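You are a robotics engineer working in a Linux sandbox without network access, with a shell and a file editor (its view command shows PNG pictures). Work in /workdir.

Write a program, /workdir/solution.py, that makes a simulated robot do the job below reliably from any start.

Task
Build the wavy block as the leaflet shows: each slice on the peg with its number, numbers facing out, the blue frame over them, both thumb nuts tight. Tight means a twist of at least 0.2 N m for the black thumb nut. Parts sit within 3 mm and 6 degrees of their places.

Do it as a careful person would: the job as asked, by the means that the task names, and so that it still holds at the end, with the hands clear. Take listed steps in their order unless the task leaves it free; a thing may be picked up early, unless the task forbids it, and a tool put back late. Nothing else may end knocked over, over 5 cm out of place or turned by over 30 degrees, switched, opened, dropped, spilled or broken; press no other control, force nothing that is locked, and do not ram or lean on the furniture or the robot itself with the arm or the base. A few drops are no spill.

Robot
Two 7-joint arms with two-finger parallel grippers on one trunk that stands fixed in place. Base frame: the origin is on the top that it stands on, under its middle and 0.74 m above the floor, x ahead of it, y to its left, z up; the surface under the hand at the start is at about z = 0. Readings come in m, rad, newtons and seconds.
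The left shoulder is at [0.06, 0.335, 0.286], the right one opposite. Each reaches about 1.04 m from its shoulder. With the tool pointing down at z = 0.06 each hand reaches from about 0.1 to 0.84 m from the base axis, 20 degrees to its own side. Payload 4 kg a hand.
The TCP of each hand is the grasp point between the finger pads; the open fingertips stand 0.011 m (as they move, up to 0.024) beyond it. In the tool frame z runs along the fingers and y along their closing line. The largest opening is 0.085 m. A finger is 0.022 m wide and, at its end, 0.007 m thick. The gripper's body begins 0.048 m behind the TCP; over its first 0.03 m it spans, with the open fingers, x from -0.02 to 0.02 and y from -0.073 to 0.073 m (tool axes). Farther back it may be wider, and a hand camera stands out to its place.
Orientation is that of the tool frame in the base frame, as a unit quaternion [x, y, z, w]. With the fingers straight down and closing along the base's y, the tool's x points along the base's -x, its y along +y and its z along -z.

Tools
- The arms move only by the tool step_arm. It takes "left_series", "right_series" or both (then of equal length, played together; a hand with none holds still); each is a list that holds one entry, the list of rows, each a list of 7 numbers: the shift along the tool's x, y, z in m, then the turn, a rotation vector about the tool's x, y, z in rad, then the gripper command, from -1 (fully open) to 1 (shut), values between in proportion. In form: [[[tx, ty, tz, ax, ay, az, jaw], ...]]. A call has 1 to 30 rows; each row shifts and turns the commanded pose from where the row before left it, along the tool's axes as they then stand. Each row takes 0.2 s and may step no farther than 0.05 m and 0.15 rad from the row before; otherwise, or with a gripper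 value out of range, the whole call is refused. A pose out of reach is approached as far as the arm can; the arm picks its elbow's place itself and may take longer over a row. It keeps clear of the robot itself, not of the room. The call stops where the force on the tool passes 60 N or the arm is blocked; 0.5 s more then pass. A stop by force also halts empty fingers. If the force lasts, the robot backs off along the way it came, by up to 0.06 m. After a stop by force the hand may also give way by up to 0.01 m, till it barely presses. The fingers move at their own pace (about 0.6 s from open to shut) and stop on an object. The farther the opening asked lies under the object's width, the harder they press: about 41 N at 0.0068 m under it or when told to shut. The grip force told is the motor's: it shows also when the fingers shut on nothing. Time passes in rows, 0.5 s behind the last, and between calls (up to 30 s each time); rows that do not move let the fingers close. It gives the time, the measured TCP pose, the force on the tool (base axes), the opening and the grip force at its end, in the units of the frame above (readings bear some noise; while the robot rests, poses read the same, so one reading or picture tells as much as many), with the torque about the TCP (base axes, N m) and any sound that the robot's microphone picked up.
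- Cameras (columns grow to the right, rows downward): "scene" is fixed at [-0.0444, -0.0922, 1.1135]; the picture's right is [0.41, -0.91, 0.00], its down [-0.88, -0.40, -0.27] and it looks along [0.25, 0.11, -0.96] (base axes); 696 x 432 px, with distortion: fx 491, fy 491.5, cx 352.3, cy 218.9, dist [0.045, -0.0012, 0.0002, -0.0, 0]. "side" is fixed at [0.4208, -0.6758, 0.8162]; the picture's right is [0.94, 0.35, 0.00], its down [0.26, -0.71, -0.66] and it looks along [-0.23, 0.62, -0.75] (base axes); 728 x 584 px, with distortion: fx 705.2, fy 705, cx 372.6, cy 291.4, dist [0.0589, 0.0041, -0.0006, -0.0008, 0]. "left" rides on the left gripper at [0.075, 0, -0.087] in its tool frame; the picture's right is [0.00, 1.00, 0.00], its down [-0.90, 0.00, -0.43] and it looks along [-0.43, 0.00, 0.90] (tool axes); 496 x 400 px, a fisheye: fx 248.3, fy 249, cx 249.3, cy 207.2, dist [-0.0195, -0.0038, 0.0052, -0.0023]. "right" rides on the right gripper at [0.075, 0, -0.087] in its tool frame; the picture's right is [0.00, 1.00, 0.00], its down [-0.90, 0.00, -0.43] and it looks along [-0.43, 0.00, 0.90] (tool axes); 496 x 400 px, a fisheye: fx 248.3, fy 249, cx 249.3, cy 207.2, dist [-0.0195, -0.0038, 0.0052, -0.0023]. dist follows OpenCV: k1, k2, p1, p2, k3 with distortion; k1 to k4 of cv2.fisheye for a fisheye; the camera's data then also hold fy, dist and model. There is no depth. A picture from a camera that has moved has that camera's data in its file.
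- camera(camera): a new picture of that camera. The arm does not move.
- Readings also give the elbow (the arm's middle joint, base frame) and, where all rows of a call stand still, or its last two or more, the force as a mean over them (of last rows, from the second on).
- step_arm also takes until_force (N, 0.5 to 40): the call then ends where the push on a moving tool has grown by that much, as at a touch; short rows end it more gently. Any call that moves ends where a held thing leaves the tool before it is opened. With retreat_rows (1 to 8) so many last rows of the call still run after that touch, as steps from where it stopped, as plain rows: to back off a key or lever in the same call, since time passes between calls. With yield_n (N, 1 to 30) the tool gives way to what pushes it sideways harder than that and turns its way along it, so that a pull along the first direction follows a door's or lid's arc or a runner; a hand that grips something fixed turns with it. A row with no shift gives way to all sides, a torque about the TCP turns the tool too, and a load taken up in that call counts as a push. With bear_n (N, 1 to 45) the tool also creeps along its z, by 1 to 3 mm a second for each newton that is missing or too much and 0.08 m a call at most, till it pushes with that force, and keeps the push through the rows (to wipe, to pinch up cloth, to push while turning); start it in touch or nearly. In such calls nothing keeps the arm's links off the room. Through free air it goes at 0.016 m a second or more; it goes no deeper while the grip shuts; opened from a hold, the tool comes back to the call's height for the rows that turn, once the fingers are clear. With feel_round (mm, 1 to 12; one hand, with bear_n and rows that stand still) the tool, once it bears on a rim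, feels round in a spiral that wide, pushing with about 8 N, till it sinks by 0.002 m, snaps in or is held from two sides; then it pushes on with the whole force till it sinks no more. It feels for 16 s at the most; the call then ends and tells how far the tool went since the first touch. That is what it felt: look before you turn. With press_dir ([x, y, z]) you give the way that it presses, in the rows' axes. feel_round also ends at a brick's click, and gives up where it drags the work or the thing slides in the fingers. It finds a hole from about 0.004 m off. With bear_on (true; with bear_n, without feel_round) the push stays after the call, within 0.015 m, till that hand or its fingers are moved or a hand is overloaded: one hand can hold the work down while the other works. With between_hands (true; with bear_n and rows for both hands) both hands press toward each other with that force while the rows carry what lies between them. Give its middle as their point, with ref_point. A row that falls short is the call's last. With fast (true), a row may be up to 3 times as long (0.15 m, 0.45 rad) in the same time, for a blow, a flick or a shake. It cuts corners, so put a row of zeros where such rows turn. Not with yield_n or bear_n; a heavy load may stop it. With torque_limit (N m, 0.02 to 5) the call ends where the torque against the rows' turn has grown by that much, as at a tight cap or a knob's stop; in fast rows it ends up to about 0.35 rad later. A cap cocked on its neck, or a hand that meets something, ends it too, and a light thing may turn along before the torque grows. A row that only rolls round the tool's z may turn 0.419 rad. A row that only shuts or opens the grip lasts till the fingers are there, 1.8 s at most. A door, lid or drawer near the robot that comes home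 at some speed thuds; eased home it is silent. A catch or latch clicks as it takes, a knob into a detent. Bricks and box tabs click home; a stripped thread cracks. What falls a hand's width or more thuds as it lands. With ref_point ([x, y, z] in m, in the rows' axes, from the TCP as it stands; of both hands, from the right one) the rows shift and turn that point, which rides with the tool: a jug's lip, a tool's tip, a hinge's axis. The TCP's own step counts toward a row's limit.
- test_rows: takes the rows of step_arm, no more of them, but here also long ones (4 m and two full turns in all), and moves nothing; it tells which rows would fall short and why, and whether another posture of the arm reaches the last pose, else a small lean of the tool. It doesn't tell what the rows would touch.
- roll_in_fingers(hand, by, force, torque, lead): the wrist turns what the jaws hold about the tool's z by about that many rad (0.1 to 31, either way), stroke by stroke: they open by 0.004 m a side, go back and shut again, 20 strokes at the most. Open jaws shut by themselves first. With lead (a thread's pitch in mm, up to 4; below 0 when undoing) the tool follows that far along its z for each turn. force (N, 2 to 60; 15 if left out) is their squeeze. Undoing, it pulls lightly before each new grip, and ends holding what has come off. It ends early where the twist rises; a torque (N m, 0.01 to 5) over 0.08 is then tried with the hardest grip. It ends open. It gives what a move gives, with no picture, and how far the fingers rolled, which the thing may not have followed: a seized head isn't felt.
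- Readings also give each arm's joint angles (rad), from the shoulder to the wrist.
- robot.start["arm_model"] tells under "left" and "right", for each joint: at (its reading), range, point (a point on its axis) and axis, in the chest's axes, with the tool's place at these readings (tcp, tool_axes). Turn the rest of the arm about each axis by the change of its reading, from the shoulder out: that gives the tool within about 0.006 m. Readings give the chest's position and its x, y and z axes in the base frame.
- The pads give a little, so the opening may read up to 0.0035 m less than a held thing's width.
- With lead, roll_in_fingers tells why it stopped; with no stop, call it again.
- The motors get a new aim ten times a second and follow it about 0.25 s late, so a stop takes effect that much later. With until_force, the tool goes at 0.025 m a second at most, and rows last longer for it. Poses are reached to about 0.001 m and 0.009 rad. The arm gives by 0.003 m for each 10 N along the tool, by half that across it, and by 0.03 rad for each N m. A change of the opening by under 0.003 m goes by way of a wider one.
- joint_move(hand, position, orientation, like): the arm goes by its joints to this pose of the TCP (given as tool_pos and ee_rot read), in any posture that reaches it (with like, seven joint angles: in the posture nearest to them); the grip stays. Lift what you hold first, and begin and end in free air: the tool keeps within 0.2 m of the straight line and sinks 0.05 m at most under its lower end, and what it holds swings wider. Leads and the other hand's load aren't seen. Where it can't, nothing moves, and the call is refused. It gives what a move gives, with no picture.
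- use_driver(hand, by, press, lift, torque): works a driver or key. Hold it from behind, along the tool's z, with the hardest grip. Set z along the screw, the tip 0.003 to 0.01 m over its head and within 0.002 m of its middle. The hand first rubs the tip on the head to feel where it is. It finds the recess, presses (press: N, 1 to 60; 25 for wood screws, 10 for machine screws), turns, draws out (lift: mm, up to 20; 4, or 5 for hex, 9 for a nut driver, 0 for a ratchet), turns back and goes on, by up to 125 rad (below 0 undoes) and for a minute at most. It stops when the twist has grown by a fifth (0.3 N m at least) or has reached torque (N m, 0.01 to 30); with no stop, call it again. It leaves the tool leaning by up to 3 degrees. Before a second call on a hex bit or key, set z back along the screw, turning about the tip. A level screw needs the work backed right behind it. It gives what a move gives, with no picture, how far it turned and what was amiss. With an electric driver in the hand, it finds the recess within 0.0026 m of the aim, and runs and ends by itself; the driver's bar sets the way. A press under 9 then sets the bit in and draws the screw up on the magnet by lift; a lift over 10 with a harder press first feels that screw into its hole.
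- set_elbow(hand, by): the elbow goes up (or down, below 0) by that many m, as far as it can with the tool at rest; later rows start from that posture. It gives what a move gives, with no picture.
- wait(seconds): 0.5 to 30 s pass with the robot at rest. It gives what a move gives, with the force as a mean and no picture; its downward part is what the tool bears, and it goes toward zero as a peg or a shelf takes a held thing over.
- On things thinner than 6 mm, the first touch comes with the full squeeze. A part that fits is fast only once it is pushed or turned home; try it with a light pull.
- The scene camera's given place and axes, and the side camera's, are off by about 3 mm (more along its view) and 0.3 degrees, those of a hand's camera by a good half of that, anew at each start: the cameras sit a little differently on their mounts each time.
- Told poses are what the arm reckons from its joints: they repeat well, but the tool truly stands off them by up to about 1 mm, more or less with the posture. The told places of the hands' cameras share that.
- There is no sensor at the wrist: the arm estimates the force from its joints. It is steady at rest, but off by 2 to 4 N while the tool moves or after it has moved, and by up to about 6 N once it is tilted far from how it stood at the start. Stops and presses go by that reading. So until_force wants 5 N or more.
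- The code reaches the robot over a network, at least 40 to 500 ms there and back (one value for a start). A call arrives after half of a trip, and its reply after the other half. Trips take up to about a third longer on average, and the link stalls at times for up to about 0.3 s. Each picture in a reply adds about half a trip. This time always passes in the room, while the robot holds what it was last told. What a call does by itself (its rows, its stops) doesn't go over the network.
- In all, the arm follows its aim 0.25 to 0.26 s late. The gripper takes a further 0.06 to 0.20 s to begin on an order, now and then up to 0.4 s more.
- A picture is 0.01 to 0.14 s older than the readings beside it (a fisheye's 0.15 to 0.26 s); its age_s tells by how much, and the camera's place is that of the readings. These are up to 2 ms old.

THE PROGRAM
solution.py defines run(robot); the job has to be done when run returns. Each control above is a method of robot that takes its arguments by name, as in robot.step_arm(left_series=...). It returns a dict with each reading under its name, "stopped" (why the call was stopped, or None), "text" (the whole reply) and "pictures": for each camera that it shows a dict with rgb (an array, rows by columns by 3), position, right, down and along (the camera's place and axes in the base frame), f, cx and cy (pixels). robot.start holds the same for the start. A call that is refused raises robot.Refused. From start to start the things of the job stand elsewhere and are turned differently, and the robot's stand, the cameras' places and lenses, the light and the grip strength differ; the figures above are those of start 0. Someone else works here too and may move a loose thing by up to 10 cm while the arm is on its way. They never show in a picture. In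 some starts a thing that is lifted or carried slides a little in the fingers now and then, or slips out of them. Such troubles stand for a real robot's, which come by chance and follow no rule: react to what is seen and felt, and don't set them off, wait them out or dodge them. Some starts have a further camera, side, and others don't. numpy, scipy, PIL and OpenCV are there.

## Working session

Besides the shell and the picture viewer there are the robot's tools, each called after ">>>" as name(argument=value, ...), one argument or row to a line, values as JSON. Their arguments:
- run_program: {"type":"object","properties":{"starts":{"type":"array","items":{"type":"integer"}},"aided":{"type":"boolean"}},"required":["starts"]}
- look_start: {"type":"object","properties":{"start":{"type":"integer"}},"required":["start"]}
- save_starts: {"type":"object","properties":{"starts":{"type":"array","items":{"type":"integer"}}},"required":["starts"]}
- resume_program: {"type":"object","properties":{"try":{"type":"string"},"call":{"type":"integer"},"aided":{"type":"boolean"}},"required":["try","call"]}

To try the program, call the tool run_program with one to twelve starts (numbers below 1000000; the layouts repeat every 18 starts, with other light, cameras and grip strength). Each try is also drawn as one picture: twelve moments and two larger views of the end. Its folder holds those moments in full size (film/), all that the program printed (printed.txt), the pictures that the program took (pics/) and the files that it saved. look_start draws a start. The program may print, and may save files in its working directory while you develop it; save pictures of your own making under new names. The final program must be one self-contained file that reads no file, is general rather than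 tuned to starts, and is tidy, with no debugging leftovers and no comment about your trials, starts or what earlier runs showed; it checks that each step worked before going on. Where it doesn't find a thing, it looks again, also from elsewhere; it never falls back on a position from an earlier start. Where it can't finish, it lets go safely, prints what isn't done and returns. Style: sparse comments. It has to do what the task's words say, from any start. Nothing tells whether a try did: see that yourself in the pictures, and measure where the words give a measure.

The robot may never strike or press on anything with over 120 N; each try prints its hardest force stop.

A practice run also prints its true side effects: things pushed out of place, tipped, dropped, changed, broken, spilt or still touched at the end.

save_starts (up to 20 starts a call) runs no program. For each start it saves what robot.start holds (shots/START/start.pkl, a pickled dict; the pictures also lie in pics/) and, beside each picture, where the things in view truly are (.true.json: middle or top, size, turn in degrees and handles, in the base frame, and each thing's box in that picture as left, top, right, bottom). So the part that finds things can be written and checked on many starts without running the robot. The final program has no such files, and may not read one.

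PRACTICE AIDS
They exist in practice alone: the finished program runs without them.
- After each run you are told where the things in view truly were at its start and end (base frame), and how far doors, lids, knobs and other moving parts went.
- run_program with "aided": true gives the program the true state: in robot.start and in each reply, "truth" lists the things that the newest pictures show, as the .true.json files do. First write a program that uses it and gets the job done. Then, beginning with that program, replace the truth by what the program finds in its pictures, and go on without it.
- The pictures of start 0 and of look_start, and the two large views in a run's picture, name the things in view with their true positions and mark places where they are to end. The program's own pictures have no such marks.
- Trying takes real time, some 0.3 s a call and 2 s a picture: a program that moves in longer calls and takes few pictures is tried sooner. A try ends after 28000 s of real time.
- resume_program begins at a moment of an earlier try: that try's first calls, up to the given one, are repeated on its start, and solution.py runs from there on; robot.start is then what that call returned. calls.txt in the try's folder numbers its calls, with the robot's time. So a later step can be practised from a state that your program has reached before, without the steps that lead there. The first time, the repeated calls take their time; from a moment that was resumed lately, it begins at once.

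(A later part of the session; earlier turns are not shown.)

```bash
cd /workdir; cat src/g_rig.py src/h_plan.py
```

```text
# ---------------------------------------------------------------- moving without touching

class Trouble(Exception):
    """A step did not go as planned."""


class Refusal(Trouble):
    """The robot would not take a command."""


class Hopeless(Exception):
    """There is no use in trying again."""


TIME_ALLOWED = 3000
SELF_MARGIN, TRAVEL_MARGIN, TRAVEL_FLOOR = 0.006, 0.012, 0.063
PARKED = [(0.1, 1.7), (-0.3, 1.9), (0.35, 1.3), (-0.6, 1.9)]
POSTURES = [(swivel, flip) for flip in (False, True) for swivel in (0.0, 0.45, -0.45, 0.9, -0.9)]


class Rig:
    """The robot, with what is known of the room around it."""

    def __init__(self, robot, scene):
        self.robot, self.scene, self.state = robot, scene, dict(robot.start)
        chest = np.array(self.state["chest position"], float)
        self.arms = {h: Arm(self.state["arm_model"][h], chest) for h in HANDS}
        self.aim = {h: self.tool(h) for h in HANDS}
        self.opening = dict.fromkeys(HANDS, WIDEST)
        self.mount = {camera: np.eye(4) for camera in ("scene", *HANDS)}
        self.random = np.random.default_rng(0)
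        self.deadline = self.state["time_s"] + TIME_ALLOWED

    def joints(self, hand):
        return np.array(self.state[hand + "_joint angles"], float)

    def tool(self, hand):
        return pose(self.state[hand + "_tool_pos"], Rotation.from_quat(self.state[hand + "_ee_rot"]).as_matrix())

    def width(self, hand):
        return float(np.clip(self.state[hand + "_gripper_width"], 0, WIDEST))

    def force(self, hand):
        return np.array(self.state[hand + "_ft_force"], float)

    def held(self, hand):
        return next((t for t in self.scene.things if t.hand == hand), None)

    def body(self, hand):
        centres, radii = self.arms[hand].balls(self.joints(hand), self.width(hand))
        return np.c_[centres[0], radii]

    # Clearance and postures

    def room_distance(self, points, skip=(), floor=0.0):
        low, high = self.scene.table + [(-0.2, -0.2), (0.0, 0.2)]
        distance = np.minimum(points[..., 2] - floor, np.minimum(points[..., :2] - low, high - points[..., :2]).min(-1))
        for thing in self.scene.things:
            if thing.hand is None and thing not in skip:
                shape = thing.shape
                rough = box_distance(points, thing.T, np.array([[shape.low, shape.high]]))
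                for reach, boxes in ((0.04, shape.hull), (0.012, shape.skin)):
                    near = rough < reach
                    if near.any():
                        rough[near] = box_distance(points[near], thing.T, boxes)
                distance = np.minimum(distance, rough)
        return distance

    def clearance(self, hand, q, opening, load=None, skip=(), floor=0.0, other=True):
        centres, radii = self.arms[hand].balls(q, opening, load)
        points, size = centres[:, UPPER_BALLS:], radii[UPPER_BALLS:]
        distance = np.minimum(self.room_distance(points, skip, floor), stand_distance(points) - SELF_MARGIN) - size
        own = ball_distance(centres[:, ARM_BALLS:], centres[:, :UPPER_BALLS], radii[:UPPER_BALLS]) - radii[ARM_BALLS:]
        mast = rod_distance(centres[:, :UPPER_BALLS], *ROBOT_RODS[1]) - radii[:UPPER_BALLS]
        least = np.min([distance.min(1), own.min(1), mast.min(1)], axis=0)
        if other:
            body = self.body(other_hand(hand))
            least = np.minimum(least, (ball_distance(centres, body[:, :3], body[:, 3]) - radii).min(1) - 0.015)
        return least

    def load(self, hand):
        thing = self.held(hand)
        return None if thing is None else np.c_[apply(thing.grip, thing.shape.balls[:, :3]), thing.shape.balls[:, 3]]

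    def posture(self, hand, poses, openings, skip=(), margin=0.001, near=None):
        """The best joint angles for the first of these poses from which the rest follow in a straight move.

        Returns the angles and their cost, which is infinite where there are none."""
        arm, count = self.arms[hand], len(poses)
        swivel, flip = np.repeat(POSTURES, count, axis=0).T
        q, slack = arm.inverse(np.tile(poses, (len(POSTURES), 1, 1)), swivel, flip > 0)
        q, slack = q.reshape(-1, count, 7), slack.reshape(-1, count).min(1)
        good = (slack > 0.08) & (np.abs(q[..., 5]).min(1) > 0.15) & (np.ptp(q, axis=1).max(1) < 1.0)
        if not good.any():
            return None, np.inf
        q, slack = q[good], slack[good]
        room = np.min([self.clearance(hand, q.reshape(-1, 7), opening, skip=skip, other=False).reshape(-1, count)
                       for opening in openings], axis=(0, 2))
        start = self.joints(hand) if near is None else near
        cost = 0.15 * np.abs(q[:, 0] - start).max(1) + 0.6 * np.abs(q[:, 0, 2]) + 0.5 * (q[:, 0, 5] < 0)
        cost += 5 * np.maximum(0.25 - slack, 0) + 60 * np.maximum(0.012 - room, 0) + np.where(room > margin, 0, np.inf)
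        return q[cost.argmin(), 0], cost.min()

    def parking(self, hand, work):
        """Postures, the best first, in which this arm leaves room for the other one to go through the given ones."""
        busy = self.arms[other_hand(hand)]
        path = np.concatenate([np.linspace(a, b, 5) for a, b in zip([self.joints(other_hand(hand)), *work], work)])
        centres, sizes = busy.balls(path[2:], WIDEST)
        now, side = self.joints(hand), 1 if hand == "left" else -1
        stops = np.array([(side * bearing, lean, 0, bend, 0, np.pi - lean - bend, 0)
                          for bearing in np.arange(-0.3, 2.2, 0.3) for lean, bend in PARKED]) * self.arms[hand].signs
        stops[:, 6] = now[6]
        stops = np.r_[[now], stops[self.clearance(hand, stops, self.width(hand), floor=0.15) > 0.03]]
        own, radii = self.arms[hand].balls(stops, self.width(hand))
        room = ball_distance(own, centres.reshape(-1, 3), np.tile(sizes, len(centres))) - radii
        cost = 0.15 * np.abs(stops - now).max(1) + 0.1 * (np.arange(len(stops)) > 0)
        cost += 8 * (np.maximum(0.12 - room[:, :ARM_BALLS], 0).sum(1) + 3 * np.maximum(0.12 - room[:, ARM_BALLS:], 0).max(1))
        at_work = busy.balls(work, WIDEST)[0]
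        fits = (ball_distance(own, at_work.reshape(-1, 3), np.tile(sizes, len(at_work))) - radii).min(1) > 0.02
        return stops[fits][np.argsort(cost[fits])]

    def route(self, hand, goal):
        arm, start = self.arms[hand], self.joints(hand)
        opening, load = self.width(hand), self.load(hand)
        ends = self.clearance(hand, [start, goal], opening, load, floor=TRAVEL_FLOOR)

        def free(a, b):
            q = np.linspace(a, b, int(np.abs(a - b).max() / 0.04) + 3)
            margin = np.full(len(q), TRAVEL_MARGIN)
            for end, room in zip((start, goal), ends):
                margin = np.minimum(margin, room - 0.002 + 0.04 * np.abs(q - end).max(1))
            return (self.clearance(hand, q, opening, load, floor=TRAVEL_FLOOR) > margin).all()

        if free(start, goal):
            return [goal]
        tools = arm.forward([start, goal])[0]
        out, back = [], []
        for spread in (0.15, 0.3, 0.5, 0.8):
            stops = start + self.random.uniform(0, 1, (40, 1)) * (goal - start)
            stops += self.random.normal(0, spread, stops.shape)
            for q, T in zip((start, goal), tools):
                lifts = [pose(self.random.normal(0, 0.1 * spread, 3) + Z * 0.25 * spread) @ T for _ in range(6)]
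                stops = np.r_[stops, arm.inverse(lifts, q[2], q[5] < 0)[0]]
            stops = stops[arm.slack(stops) > 0.05]
            stops = stops[self.clearance(hand, stops, opening, load, floor=TRAVEL_FLOOR) > 0.025]
            for stop in sorted(stops, key=lambda s: np.linalg.norm(s - start) + np.linalg.norm(s - goal))[:25]:
                first, second = free(start, stop), free(stop, goal)
                if first and second:
                    return [stop, goal]
                out += [stop] * bool(first)
                back += [stop] * bool(second)
            for a, b in sorted(itertools.product(out, back), key=lambda pair: np.linalg.norm(pair[0] - pair[1]))[:30]:
                if free(a, b):
                    return [a, b, goal]
        raise Trouble(f"no free way for the {hand} hand")

    # Commands

    def call(self, control, **arguments):
        if self.state["time_s"] > self.deadline:
            self.deadline = np.inf
            raise Hopeless("the job takes too long")
        try:
            reply = getattr(self.robot, control)(**arguments)
        except self.robot.Refused as refusal:
            raise Refusal(f"{control} was refused: {refusal}") from None
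        self.state.update(reply)
        for thing in self.scene.things:
            if thing.hand and self.width(thing.hand) < thing.hold.width - 0.008:
                hand, thing.T = thing.hand, self.tool(thing.hand) @ thing.grip
                self.scene.forget(thing)
                self.scene.fallen.append(thing.kind)
                self.aim[hand] = self.tool(hand)
                raise Trouble(f"the {thing.kind} slipped out of the fingers")
        return reply

    def jaw(self, hand):
        return float(1 - 2 * self.opening[hand] / WIDEST)

    def settle(self, hand, aim):
        """Notes where the hand was sent, or where it is if it did not get there; tells whether it did."""
        shift, angle = gap(aim, self.tool(hand))
        arrived = not self.state["stopped"] and shift < 0.006 and angle < 0.05
        self.aim[hand] = aim if arrived else self.tool(hand)
        return arrived

    def rows(self, hand, T, count):
        start = self.aim[hand]
        shift, spin_by = (T[:3, 3] - start[:3, 3]) / count, untwist(inv(start) @ T)[3:] / count
        return [[*((start[:3, :3] @ turn(spin_by * i)).T @ shift).tolist(), *spin_by.tolist(), self.jaw(hand)]
                for i in range(count)]

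    def line(self, hand, T, step=0.03, **how):
        shift, angle = gap(self.aim[hand], T)
        count = min(30, int(max(shift / step, angle / 0.12)) + 1)
        self.call("step_arm", **{hand + "_series": [self.rows(hand, T, count)]}, **how)
        return self.settle(hand, T)

    def grip(self, hand, opening):
        self.opening[hand] = float(np.clip(opening, 0, WIDEST))
        self.call("step_arm", **{hand + "_series": [self.rows(hand, self.aim[hand], 1)]})

    def feel(self, hand):
        """Feels round for the hole and pushes the held thing in."""
        self.call("step_arm", **{hand + "_series": [self.rows(hand, self.aim[hand], 2)]}, bear_n=12, feel_round=3)
        self.aim[hand] = self.tool(hand)

    def twirl(self, hand, axis_point):
        """Turns the hand clockwise about a line along its z, as far as the wrist allows, while it bears down lightly."""
        arm = self.arms[hand]
        count = min(30, int((arm.range[6, 1] - 0.3 - self.joints(hand)[6] * arm.signs[6]) / 0.14))
        rows = [[0, 0, 0, 0, 0, 0.14, self.jaw(hand)]] * max(count, 1)
        self.call("step_arm", **{hand + "_series": [rows]}, bear_n=5, torque_limit=0.3, ref_point=axis_point.tolist())
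        self.aim[hand] = self.tool(hand)

    def roll(self, hand, torque, squeeze):
        """Screws on what is between the fingers for a while; tells the twist at which that ended, if it did."""
        stopped = self.call("roll_in_fingers", hand=hand, by=31, force=squeeze, torque=torque, lead=1.0)["stopped"] or ""
        self.aim[hand], self.opening[hand] = self.tool(hand), self.width(hand)
        slipping = re.search(r"about ([0-9.]+) N m", stopped)
        return float(slipping[1]) if slipping else torque * ("torque" in stopped)

    def swing(self, hand, q):
        """Goes to the posture in one joint move, or in halves where that would stray or is refused."""
        start = self.joints(hand)
        path = self.arms[hand].forward(np.linspace(start, q, 21))[0]
        points, T = path[:, :3, 3], path[-1]
        if (np.linalg.norm(points - np.linspace(points[0], points[-1], 21), axis=1).max() < 0.14
                and points[:, 2].min() > min(points[0, 2], points[-1, 2]) - 0.035):
            try:
                self.call("joint_move", hand=hand, position=T[:3, 3].tolist(), like=q.tolist(),
                          orientation=Rotation.from_matrix(T[:3, :3]).as_quat().tolist())
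                if not self.settle(hand, T):
                    raise Trouble(f"the {hand} arm stopped on its way: {self.state['stopped']}")
                return
            except Refusal:
                if np.abs(q - start).max() < 0.3:
                    raise
        self.swing(hand, (start + q) / 2)
        self.swing(hand, q)

    def travel(self, hand, q):
        if np.abs(q - self.joints(hand)).max() > 0.004:
            for stop in self.route(hand, q):
                self.swing(hand, stop)

    def make_room(self, hand, work):
        """Parks the other arm clear of the given postures of this one."""
        other = other_hand(hand)
        for stop in self.parking(other, work)[:4]:
            try:
                return self.travel(other, stop)
            except Trouble:
                continue
        raise Trouble(f"the {other} arm cannot make room")

    def go(self, hand, q, opening=None):
        self.make_room(hand, [q])
        if opening is not None and abs(opening - self.width(hand)) > 0.003:
            self.grip(hand, opening)
        self.travel(hand, q)

    def try_to_go(self, hand, q):
        try:
            self.go(hand, q, WIDEST)
        except Trouble:
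            return False
        return True

    def picture(self, camera):
        return self.read(camera, self.call("camera", camera=camera)["pictures"][camera])

    def read(self, camera, data):
        rods = [np.c_[np.linspace(a, b, 30), np.full(30, radius + 0.002)] for a, b, radius in ROBOT_RODS]
        bracket = np.c_[np.linspace((-0.09, 0, 0.09), (0.055, 0, 0.09), 8), np.full(8, 0.034)]
        bodies = [self.body(hand) for hand in HANDS]
        for hand, body in zip(HANDS, bodies):
            body[:, 3] += np.where((np.arange(len(body)) < ARM_BALLS) | (hand != camera), 0.014, 0.001)
        picture = Picture(data, np.concatenate([*rods, bracket, *bodies]), camera if camera in HANDS else None)
        picture.T = picture.told @ self.mount[camera]
        for thing in self.scene.things:
            if thing.hand:
                thing.T = (picture.tool if thing.hand == camera else self.tool(thing.hand)) @ thing.grip
        return picture
# ---------------------------------------------------------------- choosing a hand and a grasp

Grasp = collections.namedtuple("Grasp", "name pose width opening cost rest")
Plan = collections.namedtuple("Plan", "thing hand grasp goal final pick place")
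HOVER, MOST_LEAN, FINGER_WIDTH = 0.09, np.radians(62), 0.022


def grasp(tip, width, opening, yaw=0.0, lean=0.0, camera=0.0, cost=0.0, rest=np.eye(4)):
    """The fingertips' middle at the tip, closing across the yaw's direction and leaning along it."""
    tool = pose(tip, turn(Z * yaw) @ turn(Y * lean)) @ tool_down(Z * finger_reach(width), camera)
    return Grasp((width, yaw, lean, camera, *np.round(tip, 2)), tool, width, opening, cost, rest)


def over(tool, height):
    """The tool drawn back as straight upward as it can be without moving along the fingers' closing line."""
    return pose(height * unit(Z - tool[2, 1] * tool[:3, 1])) @ tool


def drawn_back(tool, height=0.07):
    return tool @ pose(Z * height / tool[2, 2])


def fitting_grasps(thing):
    """Grasps with which the thing can be brought to its place on the plate."""
    if thing.kind == "slice":
        return [grasp((0.005, 0, max(0.017, thing.shape.high[2] - 0.039)), 0.052, 0.074)]
    if thing.kind == "frame":
        return [grasp((0.02 * np.cos(yaw), 0, 0.0046), 0.0756, WIDEST, yaw) for yaw in steps(2)]
    return [grasp((0, 0, 0.003), 0.0252, 0.045, yaw) for yaw in steps(12)]


def pinches(thing):
    """Where the thing can be held: the point, the yaw, the width, the opening, how far past the point, a cost."""
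    if thing.kind == "nut":
        return [((0, 0, 0.01), yaw, 0.0252, 0.042, 0.007, 0.0) for yaw in steps(6, np.pi)]
    if thing.kind == "frame":
        rails = [((x, y, 0.007), 0, 0.0106, 0.035, 0.004, 0.2 + 8 * abs(x)) for x in (0, 0.04, -0.04) for y in (-0.0325, 0.0325)]
        return rails + [((x, 0, 0.007), 0, 0.032, 0.055, 0.004, 0.6) for x in (-0.105, 0.105)]
    point = (0, 0, max(thing.shape.high[2] - 0.027, 0.022))
    return [(point, 0, 0.052, 0.074, 0.012, 0.0), (point, np.pi / 2, 0.018, 0.042, 0.007, 0.1)]


def deepest_tip(point, axes, floors, most):
    """How far past the point, and where, the fingertips can go with their corners above the floors."""
    side, back, tips = axes[:, 0], axes[:, 2], []
    for shift in np.arange(-8, 9) * MM:
        start = point + shift * side
        room = [(start @ up - height - FINGER_WIDTH / 2 * abs(side @ up)) / max(back @ up, 1e-6) for up, height in floors]
        depth = min(most, *room)
        tips.append((depth - 0.3 * abs(shift), depth, start - depth * back))
    return max(tips, key=lambda tip: tip[0])[1:]


def carrying_grasps(thing, T):
    """Grasps of the thing at T with which it can be stood on the table, or at least turned a quarter toward that."""
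    found = [hold._replace(cost=0.3) for hold in fitting_grasps(thing) if thing.kind != "nut" and T[2, 2] > 0.5]
    for (point, yaw, width, opening, most, cost), lean in itertools.product(pinches(thing), np.radians(np.arange(-150, 151, 15))):
        axes, quarter = turn(Z * yaw) @ turn(Y * lean), np.sign(lean) * np.pi / 2 * (abs(lean) > MOST_LEAN)
        rest = resting(thing.shape, turn(-quarter * axes[:, 1]))
        leans = np.arccos(np.clip([T[2, :3] @ axes[:, 2], rest[2, :3] @ axes[:, 2]], -1, 1))
        floors = [(up, (thing.shape.points @ up).min() + 0.0015) for up in (T[2, :3], rest[2, :3])]
        over_feet = thing.kind == "slice" and yaw == 0
        if leans.max() > MOST_LEAN or abs(T[2, :3] @ axes[:, 1]) > 0.75 or over_feet and abs(lean) > 1.6:
            continue
        for limit in (most, 0.0)[:1 + (not upright(T))]:
            depth, tip = deepest_tip(np.array(point), axes, floors + [(Z, (FOOT + 2) * MM)] * over_feet, limit)
            price = cost + 0.6 * (leans ** 2).sum() + 5 * bool(quarter) + 40 * (most - depth)
            found += [grasp(tip, width, opening, yaw, lean, camera, price, rest) for camera in steps(2) if depth > -0.003]
    return found


class Planner:
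    def __init__(self, rig):
        self.rig, self.scene = rig, rig.scene
        self.failures = collections.Counter()

    def reach(self, hand, thing, T, hold, near=None):
        """The posture over the thing at T from which the hand can come down to the grasp, and its cost."""
        tool = T @ hold.pose
        poses = [over(tool, height) for height in (HOVER, HOVER / 2, 0)]
        q, cost = self.rig.posture(hand, poses, (hold.width, hold.opening), [thing], near=near)
        if q is not None and not level(tool):
            balls = hand_balls(hold.opening)
            points = apply(tool, balls[:, :3])
            cost += 3 * (not self.scene.bare_near(points[points[:, 2] - balls[:, 3] < TRAVEL_FLOOR + TRAVEL_MARGIN]))
        return q, cost

    def reach_place(self, hand, thing, goal, hold, near=None):
        """Like reach, for a place on the plate, where a nut needs room for the wrist to turn."""
        poses = [raised(goal @ hold.pose, height) for height in (HOVER, HOVER / 2, 0)]
        skip = [t for t in self.scene.things if t is thing or t.home is not None or t.kind == "plate"]
        q, cost = self.rig.posture(hand, poses, (hold.width,), skip, near=near)
        if thing.kind == "nut" and q is not None:
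            cost += 0.4 * abs(q[6] * self.rig.arms[hand].signs[6] + 2.3)
        return q, cost

    def goals(self, thing, homes):
        turns = {"slice": 1, "frame": 2, "nut": 12}[thing.kind]
        return [self.scene.of("plate")[0].T @ home @ flat(0, 0, yaw) for home in homes for yaw in steps(turns)]

    def feasible(self, hand, pick, place):
        return all(len(self.rig.parking(other_hand(hand), [q])) for q in (pick, place))

    def placing(self, hand, thing, homes):
        """The best goal on the plate for the thing's first fitting grasp: cost, posture and tool pose."""
        hold = fitting_grasps(thing)[0]
        options = [(*self.reach_place(hand, thing, goal, hold), goal) for goal in self.goals(thing, homes)]
        q, cost, goal = min(options, key=lambda option: option[1])
        return cost, q, goal @ hold.pose

    def direct(self, thing, T, placings):
        plans = []
        for (hand, (cost, place, tool)), hold in itertools.product(placings.items(), fitting_grasps(thing)):
            if cost < np.inf:
                pick, more = self.reach(hand, thing, T, hold)
                if more < np.inf:
                    more += 2 * self.failures[thing, hand, hold.name]
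                    plans.append((cost + more, Plan(thing, hand, hold, tool @ inv(hold.pose), True, pick, place)))
        for cost, plan in sorted(plans, key=lambda option: option[0]):
            if self.feasible(plan.hand, plan.pick, plan.place):
                return cost, plan
        return np.inf, None

    def picks(self, thing, T, holds):
        """Cost, hand, grasp and posture for each way to take the thing at T, the cheapest first."""
        found = []
        for hand, hold in itertools.product(HANDS, holds):
            pick, cost = self.reach(hand, thing, T, hold)
            found.append((cost + hold.cost + 2 * self.failures[thing, hand, hold.name], hand, hold, pick))
        return sorted(found, key=lambda option: option[0])

    def spots(self, hand, thing, rest):
        """Poses in which the thing rests on bare table with room round it, the handiest first."""
        bare = ndimage.binary_erosion(self.scene.bare, iterations=2)
        poses = np.array([flat(x, y, yaw) for x in np.arange(0.14, 0.56, 0.03) for yaw in steps(8)
                          for y in np.arange(*self.scene.table[:, 1], 0.03)]) @ rest
        points = thing.shape.balls[:, :3] @ poses[:, :3, :3].swapaxes(1, 2) + poses[:, None, :3, 3]
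        good = bare[cell(points)].all(1)
        poses, points = poses[good], points[good]
        room = np.minimum(self.rig.room_distance(points, [thing], -1), stand_distance(points)).min(1)
        places = poses[:, :3, 3]
        far = {h: np.linalg.norm((places - arm.shoulder)[:, :2], axis=1) for h, arm in self.rig.arms.items()}
        cost = np.linalg.norm(places - thing.T[:3, 3], axis=1) + 10 * np.maximum(0.07 - room, 0)
        cost += 4 * (np.maximum(0.3 - np.minimum(*far.values()), 0) + np.maximum(far[hand] - 0.72, 0))
        cost += self.rig.random.uniform(0, 0.1, len(cost))
        return poses[room > 0.025][np.argsort(cost[room > 0.025])]

    def onward(self, thing, spot, placings):
        """The cost of the next step from a spot: to the plate, or to stand the thing up."""
        if upright(spot):
            return self.direct(thing, spot, placings)[0]
        picks = self.picks(thing, spot, [hold for hold in carrying_grasps(thing, spot) if upright(hold.rest)])
        return picks[0][0] if picks else np.inf

    def setting_down(self, hand, thing, hold, placings=None, near=None):
        """The best spot for a thing held like this, and the posture over it."""
        best = np.inf, None, None
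        for tried, spot in enumerate(self.spots(hand, thing, hold.rest)[:600]):
            place, cost = self.reach(hand, thing, spot, hold, near)
            if cost + 0.02 * tried < best[0]:
                cost += 0.02 * tried + (self.onward(thing, spot, placings) if placings else 0)
                if cost < best[0] and self.feasible(hand, place, place):
                    best = cost, spot, place
            if tried > 20 and best[1] is not None:
                break
        return best[1:]

    def aside(self, thing, placings=None, limit=np.inf):
        """A plan that brings the thing to a free spot, if there is one under the limit of cost."""
        for cost, hand, hold, pick in self.picks(thing, thing.T, carrying_grasps(thing, thing.T))[:12]:
            if cost < limit and self.feasible(hand, pick, pick):
                spot, place = self.setting_down(hand, thing, hold, placings, pick)
                if spot is not None:
                    return Plan(thing, hand, hold, spot, False, pick, place)

    def plan(self, thing, homes):
        """Straight to one of the homes on the plate where that can be done, else by way of a free spot."""
        placings = {hand: self.placing(hand, thing, homes) for hand in HANDS}
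        cost, plan = (np.inf, None) if thing.astray else self.direct(thing, thing.T, placings)
        return plan if cost < 3.5 else self.aside(thing, placings, cost - 2.5) or plan

    def clearing(self, thing):
        """A plan that takes away a loose neighbour of the thing."""
        points = apply(thing.T, thing.shape.balls[:, :3])
        near = {t: box_distance(points, t.T, t.shape.hull).min() for t in self.scene.things if t.loose and t is not thing}
        for neighbour in sorted(near, key=near.get):
            plan = near[neighbour] < 0.06 and self.aside(neighbour)
            if plan:
                return plan
        raise Trouble(f"neither hand can get at the {thing.kind}")

    def shifts(self, thing):
        """Clear ways along the table to places where the thing can be taken, the best first."""
        points, options = apply(thing.T, thing.shape.balls[:, :3]), []
        for length, yaw in itertools.product((0.04, 0.07, 0.11), steps(16)):
            shift = length * turn(Z * yaw) @ X
            path = points + np.linspace(0, 1, 7)[:, None, None] * shift
            room = np.minimum(self.rig.room_distance(path, [thing], -1), stand_distance(path)).min(1)
            if room.min() > min(room[0], 0.016) - 0.001 and self.scene.bare_near(path[-1]):
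                options.append((length - 3 * min(room[-1], 0.05), shift))
        holds = carrying_grasps(thing, thing.T)
        for _, shift in sorted(options, key=lambda option: option[0]):
            if all(self.picks(thing, pose(part * shift) @ thing.T, holds)[0][0] < np.inf for part in (1, 0.7)):
                yield shift

    def pull(self, thing):
        """A way to draw the thing out of a tight place under the shut fingertips: hand, posture, touch, shift."""
        top, balls = np.r_[thing.middle[:2], apply(thing.T, thing.shape.points)[:, 2].max()], hand_balls(0)
        for shift, lean in ((shift, lean) for shift in self.shifts(thing) for lean in (0, 0.4, 0.7, 1.0)):
            options = []
            for hand, yaw, camera in itertools.product(HANDS, steps(12), steps(4 if lean else 1)):
                tool = flat(0, 0, yaw) @ pose(axes=turn(Y * lean)) @ tool_down((0, 0, 0), camera)
                tool[:3, 3] = top - finger_reach(0) * tool[:3, 2]
                tool = raised(tool, top[2] - (apply(tool, balls[:, :3])[:, 2] - balls[:, 3]).min())
                path = [drawn_back(tool), tool, pose(shift / 2) @ tool, pose(shift) @ tool, drawn_back(pose(shift) @ tool)]
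                q, cost = self.rig.posture(hand, path, (0,), [thing])
                options += [(cost + self.rig.random.uniform(0, 0.3), hand, q, tool)] * bool(cost < np.inf)
            for _, hand, q, tool in sorted(options, key=lambda option: option[0]):
                if self.feasible(hand, q, q):
                    return hand, q, tool, shift
```

```bash
cd /workdir; cat src/i_job.py; cat src/z_debug.py
```

```text
# ---------------------------------------------------------------- the job

IN_HAND = np.array([0.01, 0.003, 0.01, 0.05, 0.2, 0.05])
PLATE_PLAY = np.array([0.001, 0.001, 0.001, 0.004, 0.004, 0.004])
PEGS = {n: pose(X * (n - 4.5) * PITCH * MM) for n in SLICES}
FRAME_SEAT = pose(Z * FOOT * MM)
NUT_SEATS = [pose(np.array([side * STUD, 0, FOOT + FRAME_HEIGHT]) * MM) for side in (-1, 1)]
# Its bevelled edges make a slice look this much farther from the camera than it is.
BEVEL = pose((-0.0008, 0, -0.0006))
NUT_TORQUE, NUT_TIGHT, NUT_OPENING, NUT_STANDOFF = 0.34, 0.28, 0.034, 0.031
ATTEMPTS = 8


class Changed(Trouble):
    """The thing is not where, or not what, the plan took it for."""


class Job:
    def __init__(self, robot):
        self.scene = Scene()
        self.rig = Rig(robot, self.scene)
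        self.planner = Planner(self.rig)
        self.plate_for = {}
        self.tight = set()

    @property
    def plate(self):
        return self.scene.of("plate")[0]

    def build(self):
        for camera in ("scene", *HANDS):
            self.scene.see(self.rig.read(camera, self.rig.state["pictures"][camera]))
        self.search(lambda: self.scene.of("plate") and self.scene.of("leaflet"))
        if not self.scene.of("plate"):
            raise Hopeless("the base plate was not found")
        for hand in HANDS:
            self.persist(self.calibrate, hand)
        self.search(lambda: not self.scene.missing())
        for number in SLICES:
            self.persist(self.add_slice, number)
        self.persist(self.add_frame)
        for _ in NUT_SEATS:
            self.persist(self.add_nut)
        for hand in HANDS:
            self.rig.line(hand, raised(self.rig.aim[hand], max(0.22 - self.rig.tool(hand)[2, 3], 0)))

    def persist(self, step, *arguments):
        for attempt in range(ATTEMPTS):
            try:
                if attempt:
                    self.free_hands()
                while self.scene.fallen:
                    self.hunt(self.scene.fallen.pop())
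                return step(*arguments)
            except Trouble as trouble:
                print(f"setback: {trouble}")
        raise Hopeless("too many setbacks")

    def undone(self):
        placed = [t.number or t.kind for t in self.scene.things if t.home is not None]
        left = [f"slice {n}" for n in SLICES if n not in placed] + ["the frame"] * ("frame" not in placed)
        return left + ["a thumb nut"] * (len(NUT_SEATS) - len(self.tight))

    # Looking

    def look(self, camera, focus=None):
        picture = self.rig.picture(camera)
        self.scene.see(picture, focus)
        return picture

    def lookouts(self):
        """Tool poses from which the hands' cameras cover the table."""
        views = [(0.3, 0.0, 0.0), (0.3, 0.9, 0.0), (0.3, -0.8, 0.0), (0.35, 0.4, np.pi), (0.35, -0.5, np.pi),
                 (0.27, 1.7, 0.0), (0.4, -1.1, 0.6), (0.3, 0.5, 1.6), (0.3, -0.4, -1.6)]
        for (radius, bearing, camera), (hand, side) in itertools.product(views, zip(HANDS, (1, -1))):
            place = self.rig.arms[hand].shoulder * (1, 1, 0) + radius * turn(Z * side * bearing) @ X
            yield hand, tool_down(place + Z * 0.3, side * (bearing + camera))

    def survey(self, near=None):
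        """Pictures from one place after another, the nearest first."""
        views = list(self.lookouts())
        if near is not None:
            hand = min(HANDS, key=lambda h: np.linalg.norm(self.rig.tool(h)[:3, 3] - near))
            views.sort(key=lambda view: np.linalg.norm(view[1][:3, 3] - near))
            views[:0] = [(hand, tool_down((*near[:2], 0.2), yaw_of(self.rig.tool(hand)) + yaw)) for yaw in steps(2)]
        for hand, T in views:
            q, cost = self.rig.posture(hand, [T], (WIDEST,))
            if cost < np.inf and self.rig.try_to_go(hand, q):
                yield self.rig.picture(hand)
                yield self.rig.picture("scene")

    def search(self, found, near=None):
        if not found():
            for picture in self.survey(near):
                self.scene.see(picture)
                if found():
                    return

    def circle(self, place):
        """Close pictures of a place from up to three sides."""
        options = {hand: [] for hand in HANDS}
        for hand, yaw, (height, back) in itertools.product(HANDS, steps(9), ((0.15, 0.02), (0.2, 0.08))):
            q, cost = self.rig.posture(hand, [tool_down((*place[:2], height), yaw) @ pose(X * back)], (WIDEST,))
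            options[hand] += [(cost + 8 * back, yaw, q)] * bool(cost < np.inf)
        hand = max(HANDS, key=lambda h: sum(np.exp(-option[0]) for option in options[h]))
        pictures, sides = [], []
        for _, yaw, q in sorted(options[hand], key=lambda option: option[0]):
            if len(sides) < 3 and all(abs(wrap(yaw - side)) > 1.3 for side in sides) and self.rig.try_to_go(hand, q):
                pictures.append(self.rig.picture(hand))
                sides.append(yaw)
        return pictures

    def hunt(self, kind):
        """Looks for a thing that may have fallen or been knocked over, and closely at whatever could be it."""
        scene, near = self.scene, self.scene.last_seen
        absent = [n for n in SLICES if all(t.number != n for t in scene.of("slice"))] or list(SLICES)
        hunt = Hunt(scene, kind, {"slice": [SLICES[n] for n in absent], "frame": [FRAME], "nut": [NUT]}[kind])
        clues, checked = [], []
        for count, picture in enumerate(self.survey(near)):
            scene.review(picture)
            clues += hunt.clues(picture)
            for merit, place in sorted(clues, key=lambda clue: -clue[0]):
                if merit > 0.78 - 0.02 * count and all(np.linalg.norm(place - other) > 0.03 for other in checked):
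                    checked.append(place)
                    pictures = self.circle(place)
                    thing = len(pictures) > 1 and hunt.locate(pictures, place)
                    if thing:
                        thing.votes[[n - 1 for n in SLICES if SLICES[n] is thing.shape]] = 0.05
                        scene.things.append(thing)
                        return self.look("scene")

    def find(self, kind, number=None):
        def candidates():
            return [t for t in self.scene.of(kind) if t.loose and t.number == number]

        if not candidates():
            self.look("scene")
            self.search(candidates, self.scene.last_seen)
        for _ in range(2):
            if not candidates():
                self.hunt(kind)
        if not candidates():
            raise Hopeless(f"{kind} {number} was not found" if number else f"no {kind} was found")
        return min(candidates(), key=lambda t: (t.astray, t.blur))

    def calibrate(self, hand):
        """Measures the plate, and the camera's seat on the hand, from four sides."""
        rig, plate, postures = self.rig, self.plate, []
        for yaw in steps(4):
            options = [plate.T @ pose((shift, 0, 0.12)) @ flat(0, 0, yaw) @ tool_down(-0.02 * X, 0) for shift in (0, 0.04, -0.04)]
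            options = [rig.posture(hand, [T], (WIDEST,)) for T in options]
            postures += [q for q, cost in options if cost < np.inf][:1]
        if len(postures) < 3:
            raise Trouble(f"the {hand} hand cannot reach over the plate")
        postures.sort(key=lambda q: q[6], reverse=bool(rig.joints(hand)[6] > 0))
        rig.make_room(hand, postures)
        pictures = []
        for q in postures:
            rig.travel(hand, q)
            pictures.append(rig.picture(hand) if pictures else self.look(hand))
        T, mount, support = fit_mount(plate.T, pictures, self.scene.others(plate))
        if support < 0.7:
            raise Trouble(f"the {hand} camera does not see the plate clearly")
        plate.T, plate.blur, self.plate_for[hand], rig.mount[hand] = T, 0.0, T, mount
        self.look("scene")

    def adopt(self, hand):
        """The arms disagree a little on where things are; takes this one's word."""
        self.plate.T = self.plate_for[hand]
        for thing in self.scene.things:
            if thing.home is not None:
                thing.T = self.plate.T @ thing.home

    def plate_in(self, picture):
        T, support, _ = fit(PLATE, self.plate.T, [picture], PLATE_PLAY, (3, 2, 1.5), self.scene.others(self.plate))
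        return T if support > 0.45 else self.plate.T

    # Taking and letting go

    def fetch(self, thing, plan):
        rig, hand, hold = self.rig, plan.hand, plan.grasp
        self.adopt(hand)
        planned, number = thing.T, thing.number
        rig.go(hand, plan.pick, hold.opening)
        self.look(hand, thing)
        shift, angle = gap(planned, thing.T)
        if thing not in self.scene.things or thing.number != number or shift > 0.02 or angle > 0.25:
            raise Changed(f"the {thing.kind} is not as it seemed")
        if self.planner.reach(hand, thing, thing.T, hold)[1] == np.inf:
            raise Changed(f"no room for the hand at the {thing.kind}")
        fingers = hand_balls(hold.opening)
        lowest = (apply(thing.T @ hold.pose, fingers[:, :3])[:, 2] - fingers[:, 3]).min()
        top = apply(thing.T, box_rim(thing.shape.hull))[..., 2].max()
        for height in (min(top + 0.008 - lowest, 0.06), 0):
            if not rig.line(hand, over(thing.T @ hold.pose, height), **({} if height else {"until_force": 10})):
                raise Trouble(f"the fingers met something over the {thing.kind}")
            planned, picture = thing.T, rig.picture(hand)
            self.scene.follow(thing, picture, True)
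            shift, angle = gap(planned, thing.T)
            if thing not in self.scene.things or shift > 0.004 or angle > 0.08 + 0.2 * thing.astray:
                raise Changed(f"the {thing.kind} has moved")
        rig.grip(hand, 0)
        if abs(rig.width(hand) - hold.width) > 0.003:
            rig.grip(hand, hold.opening)
            raise Trouble(f"the fingers did not close on the {thing.kind} as they should")
        how = {"until_force": 15} if thing.astray else {}
        thing.hand, thing.grip, thing.hold = hand, inv(hold.pose), hold
        if not rig.line(hand, over(rig.aim[hand], HOVER), **how):
            raise Trouble(f"the {thing.kind} is caught on something")

    def measure_grip(self, thing, picture):
        """Finds where the thing sits in the fingers, in case it has slid."""
        tool, best = picture.tool, (None, -1.0)
        slides = [(0, 0, 0)] + sorted(itertools.product((0, -0.005, 0.005), (0, 0.005, 0.01), (0, -0.17, 0.17)),
                                      key=lambda slide: np.count_nonzero(slide))[1:]
        for x, z, angle in slides:
            T, support, _ = fit(thing.shape, tool @ twist([x, 0, z, 0, angle, 0]) @ thing.grip, [picture], IN_HAND,
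                                others=self.scene.others(thing, self.plate), axes=tool[:3, :3])
            best = max(best, (T, support), key=lambda result: result[1])
            if best[1] > 0.7:
                break
        if best[1] < 0.45:
            return False
        thing.T, thing.grip = best[0], inv(tool) @ best[0]
        return True

    def release(self, thing, T):
        rig, hand = self.rig, thing.hand
        thing.hand, thing.T, thing.blur = None, T, 0.001
        rig.grip(hand, min(thing.hold.opening, thing.hold.width + 0.014))
        rig.line(hand, raised(rig.aim[hand], HOVER))

    def set_down(self, thing, spot, place):
        rig, hand = self.rig, thing.hand
        rig.go(hand, place)
        picture = self.look(hand)
        if rig.room_distance(apply(spot, thing.shape.balls[:, :3]), floor=-1).min() < 0.018:
            raise Changed("the free spot is taken")
        if thing.kind != "nut":
            self.measure_grip(thing, picture)
        rig.line(hand, raised(spot, 0.015) @ inv(thing.grip))
        if thing.kind != "nut":
            self.measure_grip(thing, rig.picture(hand))
        rig.line(hand, raised(spot, 0.008) @ inv(thing.grip))
        rig.line(hand, raised(rig.aim[hand], -0.012), step=0.003, until_force=6)
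        self.release(thing, spot)

    def pull_clear(self, thing):
        """Draws the thing out of a tight place and finds it again; tells whether there was a way to do so."""
        rig, way = self.rig, self.planner.pull(thing)
        if way is None:
            return False
        hand, q, touch, shift = way
        self.adopt(hand)
        rig.go(hand, q, 0)
        if rig.line(hand, drawn_back(touch, 0.012), until_force=8):
            rig.line(hand, raised(touch, -0.008), step=0.002, until_force=6)
        if rig.state["stopped"]:
            rig.line(hand, raised(rig.aim[hand], -0.001))
            rig.line(hand, pose(shift) @ rig.aim[hand], step=0.005, until_force=20)
            thing.T = pose((rig.tool(hand) - touch)[:3, 3] * (1, 1, 0)) @ thing.T
        rig.line(hand, drawn_back(rig.aim[hand]))
        self.scene.forget(thing)
        self.hunt(thing.kind)
        return True

    def free_hands(self):
        """Lifts the hands clear and sets down what they hold."""
        rig = self.rig
        for hand in HANDS:
            thing, rise = rig.held(hand), 0.13 - rig.tool(hand)[2, 3]
            rig.aim[hand] = rig.tool(hand)
            if rise > 0.02 and not rig.line(hand, over(rig.aim[hand], rise), step=0.02, until_force=15) and thing:
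                self.release(thing, rig.tool(hand) @ thing.grip)
            elif thing:
                hold = thing.hold._replace(pose=inv(thing.grip))
                spot, place = self.planner.setting_down(hand, thing, hold)
                if spot is None:
                    raise Trouble(f"no free spot for the {thing.kind}")
                self.set_down(thing, spot, place)

    def bring(self, kind, number, homes):
        """Gets the thing into a hand and over its home on the plate."""
        for _ in range(2 * ATTEMPTS):
            thing = self.find(kind, number)
            plan = self.planner.plan(thing, homes)
            if plan is None and self.pull_clear(thing):
                continue
            plan = plan or self.planner.clearing(thing)
            home = inv(self.plate.T) @ plan.goal
            if self.take(plan):
                if plan.final:
                    self.rig.go(plan.hand, plan.place)
                    return thing, home
                self.set_down(plan.thing, plan.goal, plan.place)
        raise Trouble(f"the {kind} could not be picked up")

    def take(self, plan):
        """Tells whether the thing is in the hand; if it was not as planned, the scene is brought up to date."""
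        thing = plan.thing
        try:
            self.fetch(thing, plan)
            return True
        except Changed as change:
            print(f"planning anew: {change}")
            self.planner.failures[thing, plan.hand, plan.grasp.name] += 0.1
        except Trouble:
            self.planner.failures[thing, plan.hand, plan.grasp.name] += 1
            raise
        self.free_hands()
        if thing.astray and thing not in self.scene.things:
            self.hunt(thing.kind)
        else:
            self.look(plan.hand)
        return False

    # Fitting

    def sight(self, thing, home):
        """The thing's home as the hand's camera sees it, and the commanded tool pose in the thing's frame."""
        picture = self.rig.picture(thing.hand)
        if not self.measure_grip(thing, picture):
            raise Trouble(f"the {thing.kind} cannot be made out in the fingers")
        shift, angle = gap(inv(thing.grip), thing.hold.pose)
        if angle > 0.4 or shift > 0.015:
            raise Trouble(f"the {thing.kind} has slid too far in the fingers")
        goal = self.plate_in(picture) @ home @ (BEVEL if thing.kind == "slice" else np.eye(4))
        return goal, inv(thing.T) @ self.rig.aim[thing.hand]

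    def line_up(self, thing, home, height):
        for _ in range(3):
            goal, tool = self.sight(thing, home)
            error = untwist(inv(goal @ pose(Z * height)) @ thing.T)
            self.rig.line(thing.hand, goal @ pose(Z * height) @ tool)
            if np.linalg.norm(error[:2]) < 0.0012 and np.linalg.norm(error[3:]) < 0.02:
                break

    def press_home(self, thing, home, height):
        """Lowers the lined-up thing from the given height and tells whether it has come to sit on its home."""
        rig, hand = self.rig, thing.hand
        seated = rig.tool(hand)[2, 3] - height
        rig.line(hand, raised(rig.aim[hand], -height - 0.003), step=0.003, until_force=9)
        if rig.tool(hand)[2, 3] > seated + 0.002:
            rig.feel(hand)
        goal, _ = self.sight(thing, home)
        error = untwist(inv(goal) @ thing.T)
        return np.abs(error[:3]).max() < 0.002 and np.linalg.norm(error[3:]) < 0.06

    def seat(self, thing, home, height):
        for _ in range(4):
            self.line_up(thing, home, height)
            if self.press_home(thing, home, height):
                break
            rise = height - (inv(self.plate.T @ home) @ thing.T)[2, 3]
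            self.rig.line(thing.hand, raised(self.rig.aim[thing.hand], max(rise, 0.002)))
        else:
            raise Trouble(f"the {thing.kind} does not go onto its place")
        hand = thing.hand
        self.release(thing, self.plate.T @ home)
        picture = self.rig.picture(hand)
        goal = self.plate_in(picture) @ home
        T, support, _ = fit(thing.shape, goal, [picture], ANYHOW, others=self.scene.others(thing, self.plate))
        shift, angle = gap(goal, T)
        if support < 0.4 or shift > 0.003 or angle > 0.08:
            thing.T = T
            raise Trouble(f"the {thing.kind} did not stay on its place")
        thing.home = home

    def add_slice(self, number):
        thing, home = self.bring("slice", number, [PEGS[number]])
        goal, tool = self.sight(thing, home)
        self.rig.line(thing.hand, goal @ pose((0.004, 0, 0.08)) @ tool)
        self.rig.line(thing.hand, goal @ pose((0.003, 0, 0.013)) @ tool, until_force=10)
        self.seat(thing, home, 0.011)

    def add_frame(self):
        thing, home = self.bring("frame", None, [FRAME_SEAT])
        self.line_up(thing, home, 0.067)
        if not self.rig.line(thing.hand, raised(self.rig.aim[thing.hand], -0.041), until_force=9):
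            raise Trouble("the frame does not pass over the slices")
        self.seat(thing, home, 0.026)

    # The nuts

    def measure_nut(self, nut, picture):
        shift, contrast = find_hole(picture, picture.tool @ nut.grip, (0.007, 0.007))
        if contrast < 0.1:
            raise Trouble("the nut cannot be made out in the fingers")
        nut.grip = nut.grip @ pose(shift)
        nut.T = picture.tool @ nut.grip

    def start_nut(self, nut, home):
        """Sets the nut on its stud, turns it and tells whether the thread holds against a light pull."""
        rig, hand = self.rig, nut.hand
        tip = home @ pose(Z * (STUD_TOP - FOOT - FRAME_HEIGHT) * MM)
        rig.line(hand, self.plate.T @ tip @ pose(Z * 0.022) @ inv(nut.grip))
        for height in (0.012, 0.005):
            picture = rig.picture(hand)
            self.measure_nut(nut, picture)
            above = self.plate_in(picture) @ tip @ pose(Z * height) @ inv(nut.T) @ rig.aim[hand]
            if not rig.line(hand, above, step=0.005, until_force=8):
                raise Trouble("the nut meets something over the stud")
        rig.line(hand, raised(rig.aim[hand], -0.011), step=0.002, until_force=6)
        rig.twirl(hand, nut.grip[:3, 3])
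        started = rig.tool(hand)[2, 3]
        rig.line(hand, raised(rig.aim[hand], 0.007), step=0.001, until_force=7)
        return rig.tool(hand)[2, 3] < started + 0.003

    def tighten(self, nut, hand):
        rig, seat = self.rig, self.plate.T @ nut.home
        rig.grip(hand, NUT_OPENING)
        for squeeze in (20, 20, 20, 40, 60, 60, 60):
            rig.line(hand, tool_down(apply(seat, Z * NUT_STANDOFF), yaw_of(rig.tool(hand))), step=0.005, until_force=10)
            if rig.roll(hand, NUT_TORQUE, squeeze) >= NUT_TIGHT:
                break
        else:
            raise Trouble("the nut does not get tight")
        if self.nut_height(nut, rig.picture(hand)) > 0.0025:
            raise Trouble("the nut jams above the frame")
        self.tight.add(nut)
        rig.line(hand, raised(rig.aim[hand], HOVER))

    def nut_height(self, nut, picture):
        """How far the nut on a stud stands above the frame."""
        seat, heights = self.plate_in(picture) @ nut.home, np.arange(-0.002, 0.011, 0.0005)
        return heights[np.argmax([find_hole(picture, raised(seat, h), (0.0003, 0.0003))[1] for h in heights])]

    def add_nut(self):
        started = [t for t in self.scene.of("nut") if t.home is not None]
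        nut = next((t for t in started if t not in self.tight), None)
        if nut is None:
            nut, home = self.bring("nut", None, [s for s in NUT_SEATS if all(gap(t.home, s)[0] > 0.01 for t in started)])
            hand = nut.hand
            if not self.start_nut(nut, home):
                raise Trouble("the nut's thread did not catch")
            nut.hand, nut.home, nut.T = None, home, self.plate.T @ home
        else:
            placings = {hand: self.planner.placing(hand, nut, [nut.home]) for hand in HANDS}
            hand = min(HANDS, key=lambda h: placings[h][0])
            self.adopt(hand)
            self.rig.go(hand, placings[hand][1], NUT_OPENING)
        self.tighten(nut, hand)


def run(robot):
    job = Job(robot)
    for part in (job.build, job.free_hands):
        try:
            part()
        except Exception as trouble:
            print(f"giving up: {trouble}")
    print("not done: " + ", ".join(job.undone()) if job.undone() else "the block is built")
import pickle, time, traceback
np.set_printoptions(precision=4, suppress=True, linewidth=220)
_read, _call = Rig.read, Rig.call
import builtins
def print(*a):
    with open('log.txt', 'a') as f: builtins.print(*a, file=f)
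    if str(a[0]).startswith(('setback', 'planning', 'giving', 'not done', 'the block', 'the hands', 'Traceback', 'EXP')): builtins.print(*(str(x)[-400:] for x in a))
_n = [0, 0]
def _mm(T):
    v = untwist(T); return f'[{v[0]*1e3:.1f} {v[1]*1e3:.1f} {v[2]*1e3:.1f} | {np.degrees(v[3]):.1f} {np.degrees(v[4]):.1f} {np.degrees(v[5]):.1f}]'
def _things(sc):
    return [dict(kind=t.kind, number=t.number, T=t.T, hand=t.hand, grip=t.grip, home=t.home, blur=t.blur, votes=t.votes.copy(), hold=t.hold and tuple(t.hold),
                 shape=next((n for n in SLICES if SLICES[n] is t.shape), None)) for t in sc.things]
def _dread(self, camera, data):
    p = _read(self, camera, data)
    _n[0] += 1
    pickle.dump(dict(data=data, balls=p.balls, hand=p.hand, T=p.T, state={k: v for k, v in self.state.items() if k not in ('pictures',)}, aim=self.aim, mount=self.mount, opening=self.opening,
                     things=_things(self.scene), table=self.scene.table, bare=self.scene.bare, fallen=self.scene.fallen, call=_n[1], plate_for=_job[0].plate_for if _job else {}), open(f'p{_n[0]:03d}.pkl', 'wb'))
    print(f'   picture p{_n[0]:03d} {camera} (#{_n[1]}) cpu={time.process_time():.0f}')
    return p
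def _dcall(self, control, **a):
    _n[1] += 1
    robot = self.robot
    class Spy:
        Refused = robot.Refused
        def __getattr__(_, name):
            def f(**a):
                try: r = getattr(robot, name)(**a)
                except robot.Refused as e:
                    print(f'   REFUSED {name} {e}'); _n[1] -= 1; raise
                h = a.get('hand') or ('left' if 'left_series' in a else 'right')
                if control != 'camera':
                    extra = {k: v for k, v in a.items() if not k.endswith('series') and k not in ('hand', 'position', 'orientation', 'like', 'ref_point')}
                    known = ('stopped', 'text', 'time_s', 'truth', 'pictures', 'chest position', 'chest axes')
                    more = {k: v for k, v in r.items() if k not in known and not k.startswith(('left_', 'right_')) and 'joints allow' not in k}
                    print(f"   #{_n[1]} {r.get('time_s')} {control} {h} {extra or ''} p={r.get(h + '_tool_pos')} F={r.get(h + '_ft_force')} w={r.get(h + '_gripper_width')} q7={r.get(h + '_joint angles')[6]}",
                          (r['stopped'] or '').replace('the force on the tool changed by as much as was asked; the commanded pose now lies on the row', 'TOUCH')[:260], {k: v for k, v in more.items() if not k.startswith('stopped')} or '')
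                return r
            return f
    self.robot = Spy()
    try: return _call(self, control, **a)
    finally: self.robot = robot
Rig.read, Rig.call = _dread, _dcall
_job = []
def _wrap(cls, name, before=None, after=None):
    f = getattr(cls, name)
    def g(self, *a, **k):
        c = before(self, *a, **k) if before else None
        r = f(self, *a, **k)
        if after: after(self, r, c, *a, **k)
        return r
    setattr(cls, name, g)
def _desc(t): return f'{t.kind}{t.number or ""}({t.T[0,3]:.3f},{t.T[1,3]:.3f},{np.degrees(yaw_of(t.T)):.0f}{"" if upright(t.T) or t.kind == "leaflet" else " LYING"})'
_wrap(Job, '__init__', after=lambda s, r, c, *a: _job.append(s))
def _seen(s, r, c, *a, **k):
    new = [_desc(t) for t in s.things if t not in c]; gone = [_desc(t) for t in c if t not in s.things]
    if new or gone: print('     see: new', new, 'gone', gone, 'missing', s.missing())
_wrap(Hunt, 'clues', after=lambda s, r, c, p: print('     clues', [(round(float(m), 2), p[:2].round(3).tolist()) for m, p in sorted(r, key=lambda c: -c[0])[:6]]))
_wrap(Hunt, 'locate', after=lambda s, r, c, ps, p: print('LOCATED', p, r and (_desc(r), r.middle, 'tilt', np.degrees(np.arccos(r.T[2, 2])).round())))
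_wrap(Scene, 'review', lambda s, *a, **k: list(s.things), _seen)
_wrap(Scene, 'see', lambda s, *a, **k: list(s.things), _seen)
def _followed(s, r, c, t, p, focus):
    if focus: print(f'     follow {_desc(t)} moved {_mm(inv(c) @ t.T)} there={t in s.things}' + (f' doubt={s.doubt(t):.2f}' if t.kind == 'slice' else ''), 'support %.2f' % _last[0])
_wrap(Scene, 'follow', lambda s, t, *a: t.T, _followed)
_wrap(Planner, 'plan', after=lambda s, p, c, t, h: print('NO PLAN' if p is None else f'PLAN {_desc(t)} {p.hand} {np.array(p.grasp.name)} final={p.final} goal={p.goal[:2,3]} q={p.pick} -> {p.place}'))
_wrap(Planner, 'pull', after=lambda s, r, c, t: print('NO PULL' if r is None else f'PULL {_desc(t)} {r[0]} tilt {np.degrees(np.arccos(-r[2][2, 2])):.0f} shift {r[3]}'))
_wrap(Planner, 'clearing', after=lambda s, p, c, t: print('CLEARING', p and (_desc(p.thing), p.hand, p.goal[:2, 3])))
_fit, _last = fit, [0, 0]
def fit(*a, **k):
    r = _fit(*a, **k); _last[0] = r[1]; _last[1] += 1; return r
_wrap(Job, 'measure_grip', lambda s, t, p: (t.grip, _last[1]), lambda s, r, c, t, p: print(f'     grip {r} off nominal {_mm(t.hold.pose @ t.grip)} support {_last[0]:.2f} fits {_last[1] - c[1]}'))
_wrap(Job, 'plate_in', after=lambda s, r, c, p: print(f'     plate {_mm(inv(s.plate.T) @ r)} support {_last[0]:.2f}'))
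_wrap(Job, 'sight', after=lambda s, r, c, t, h: print(f'     error {_mm(inv(r[0]) @ t.T)}'))
_wrap(Job, 'seat', after=lambda s, r, c, t, *a: print(f'SEATED {_desc(t)} support {_last[0]:.2f}'))
_wrap(Job, 'calibrate', after=lambda s, r, c, h: print(f'CALIBRATED {h} plate {_mm(s.plate.T)} mount {_mm(s.rig.mount[h])}'))
_find_hole = find_hole
def find_hole(*a):
    r = _find_hole(*a)
    if 0.001 < a[2][0] < 0.0075: print(f'     hole {r[0] * 1000} contrast {r[1]:.2f}')
    return r
_wrap(Job, 'nut_height', after=lambda s, r, c, *a: print(f'NUT HEIGHT {r * 1000:.1f}'))
def _swung(s, r, c, h, q):
    if np.abs(s.joints(h) - q).max() > 0.25: print('     OTHER POSTURE', q, s.joints(h))
_wrap(Rig, 'swing', after=_swung)
_build = Job.build
def _dbuild(self):
    try: _build(self)
    except (Trouble, Hopeless): raise
    except Exception:
        print(traceback.format_exc()); raise
Job.build = _dbuild
```

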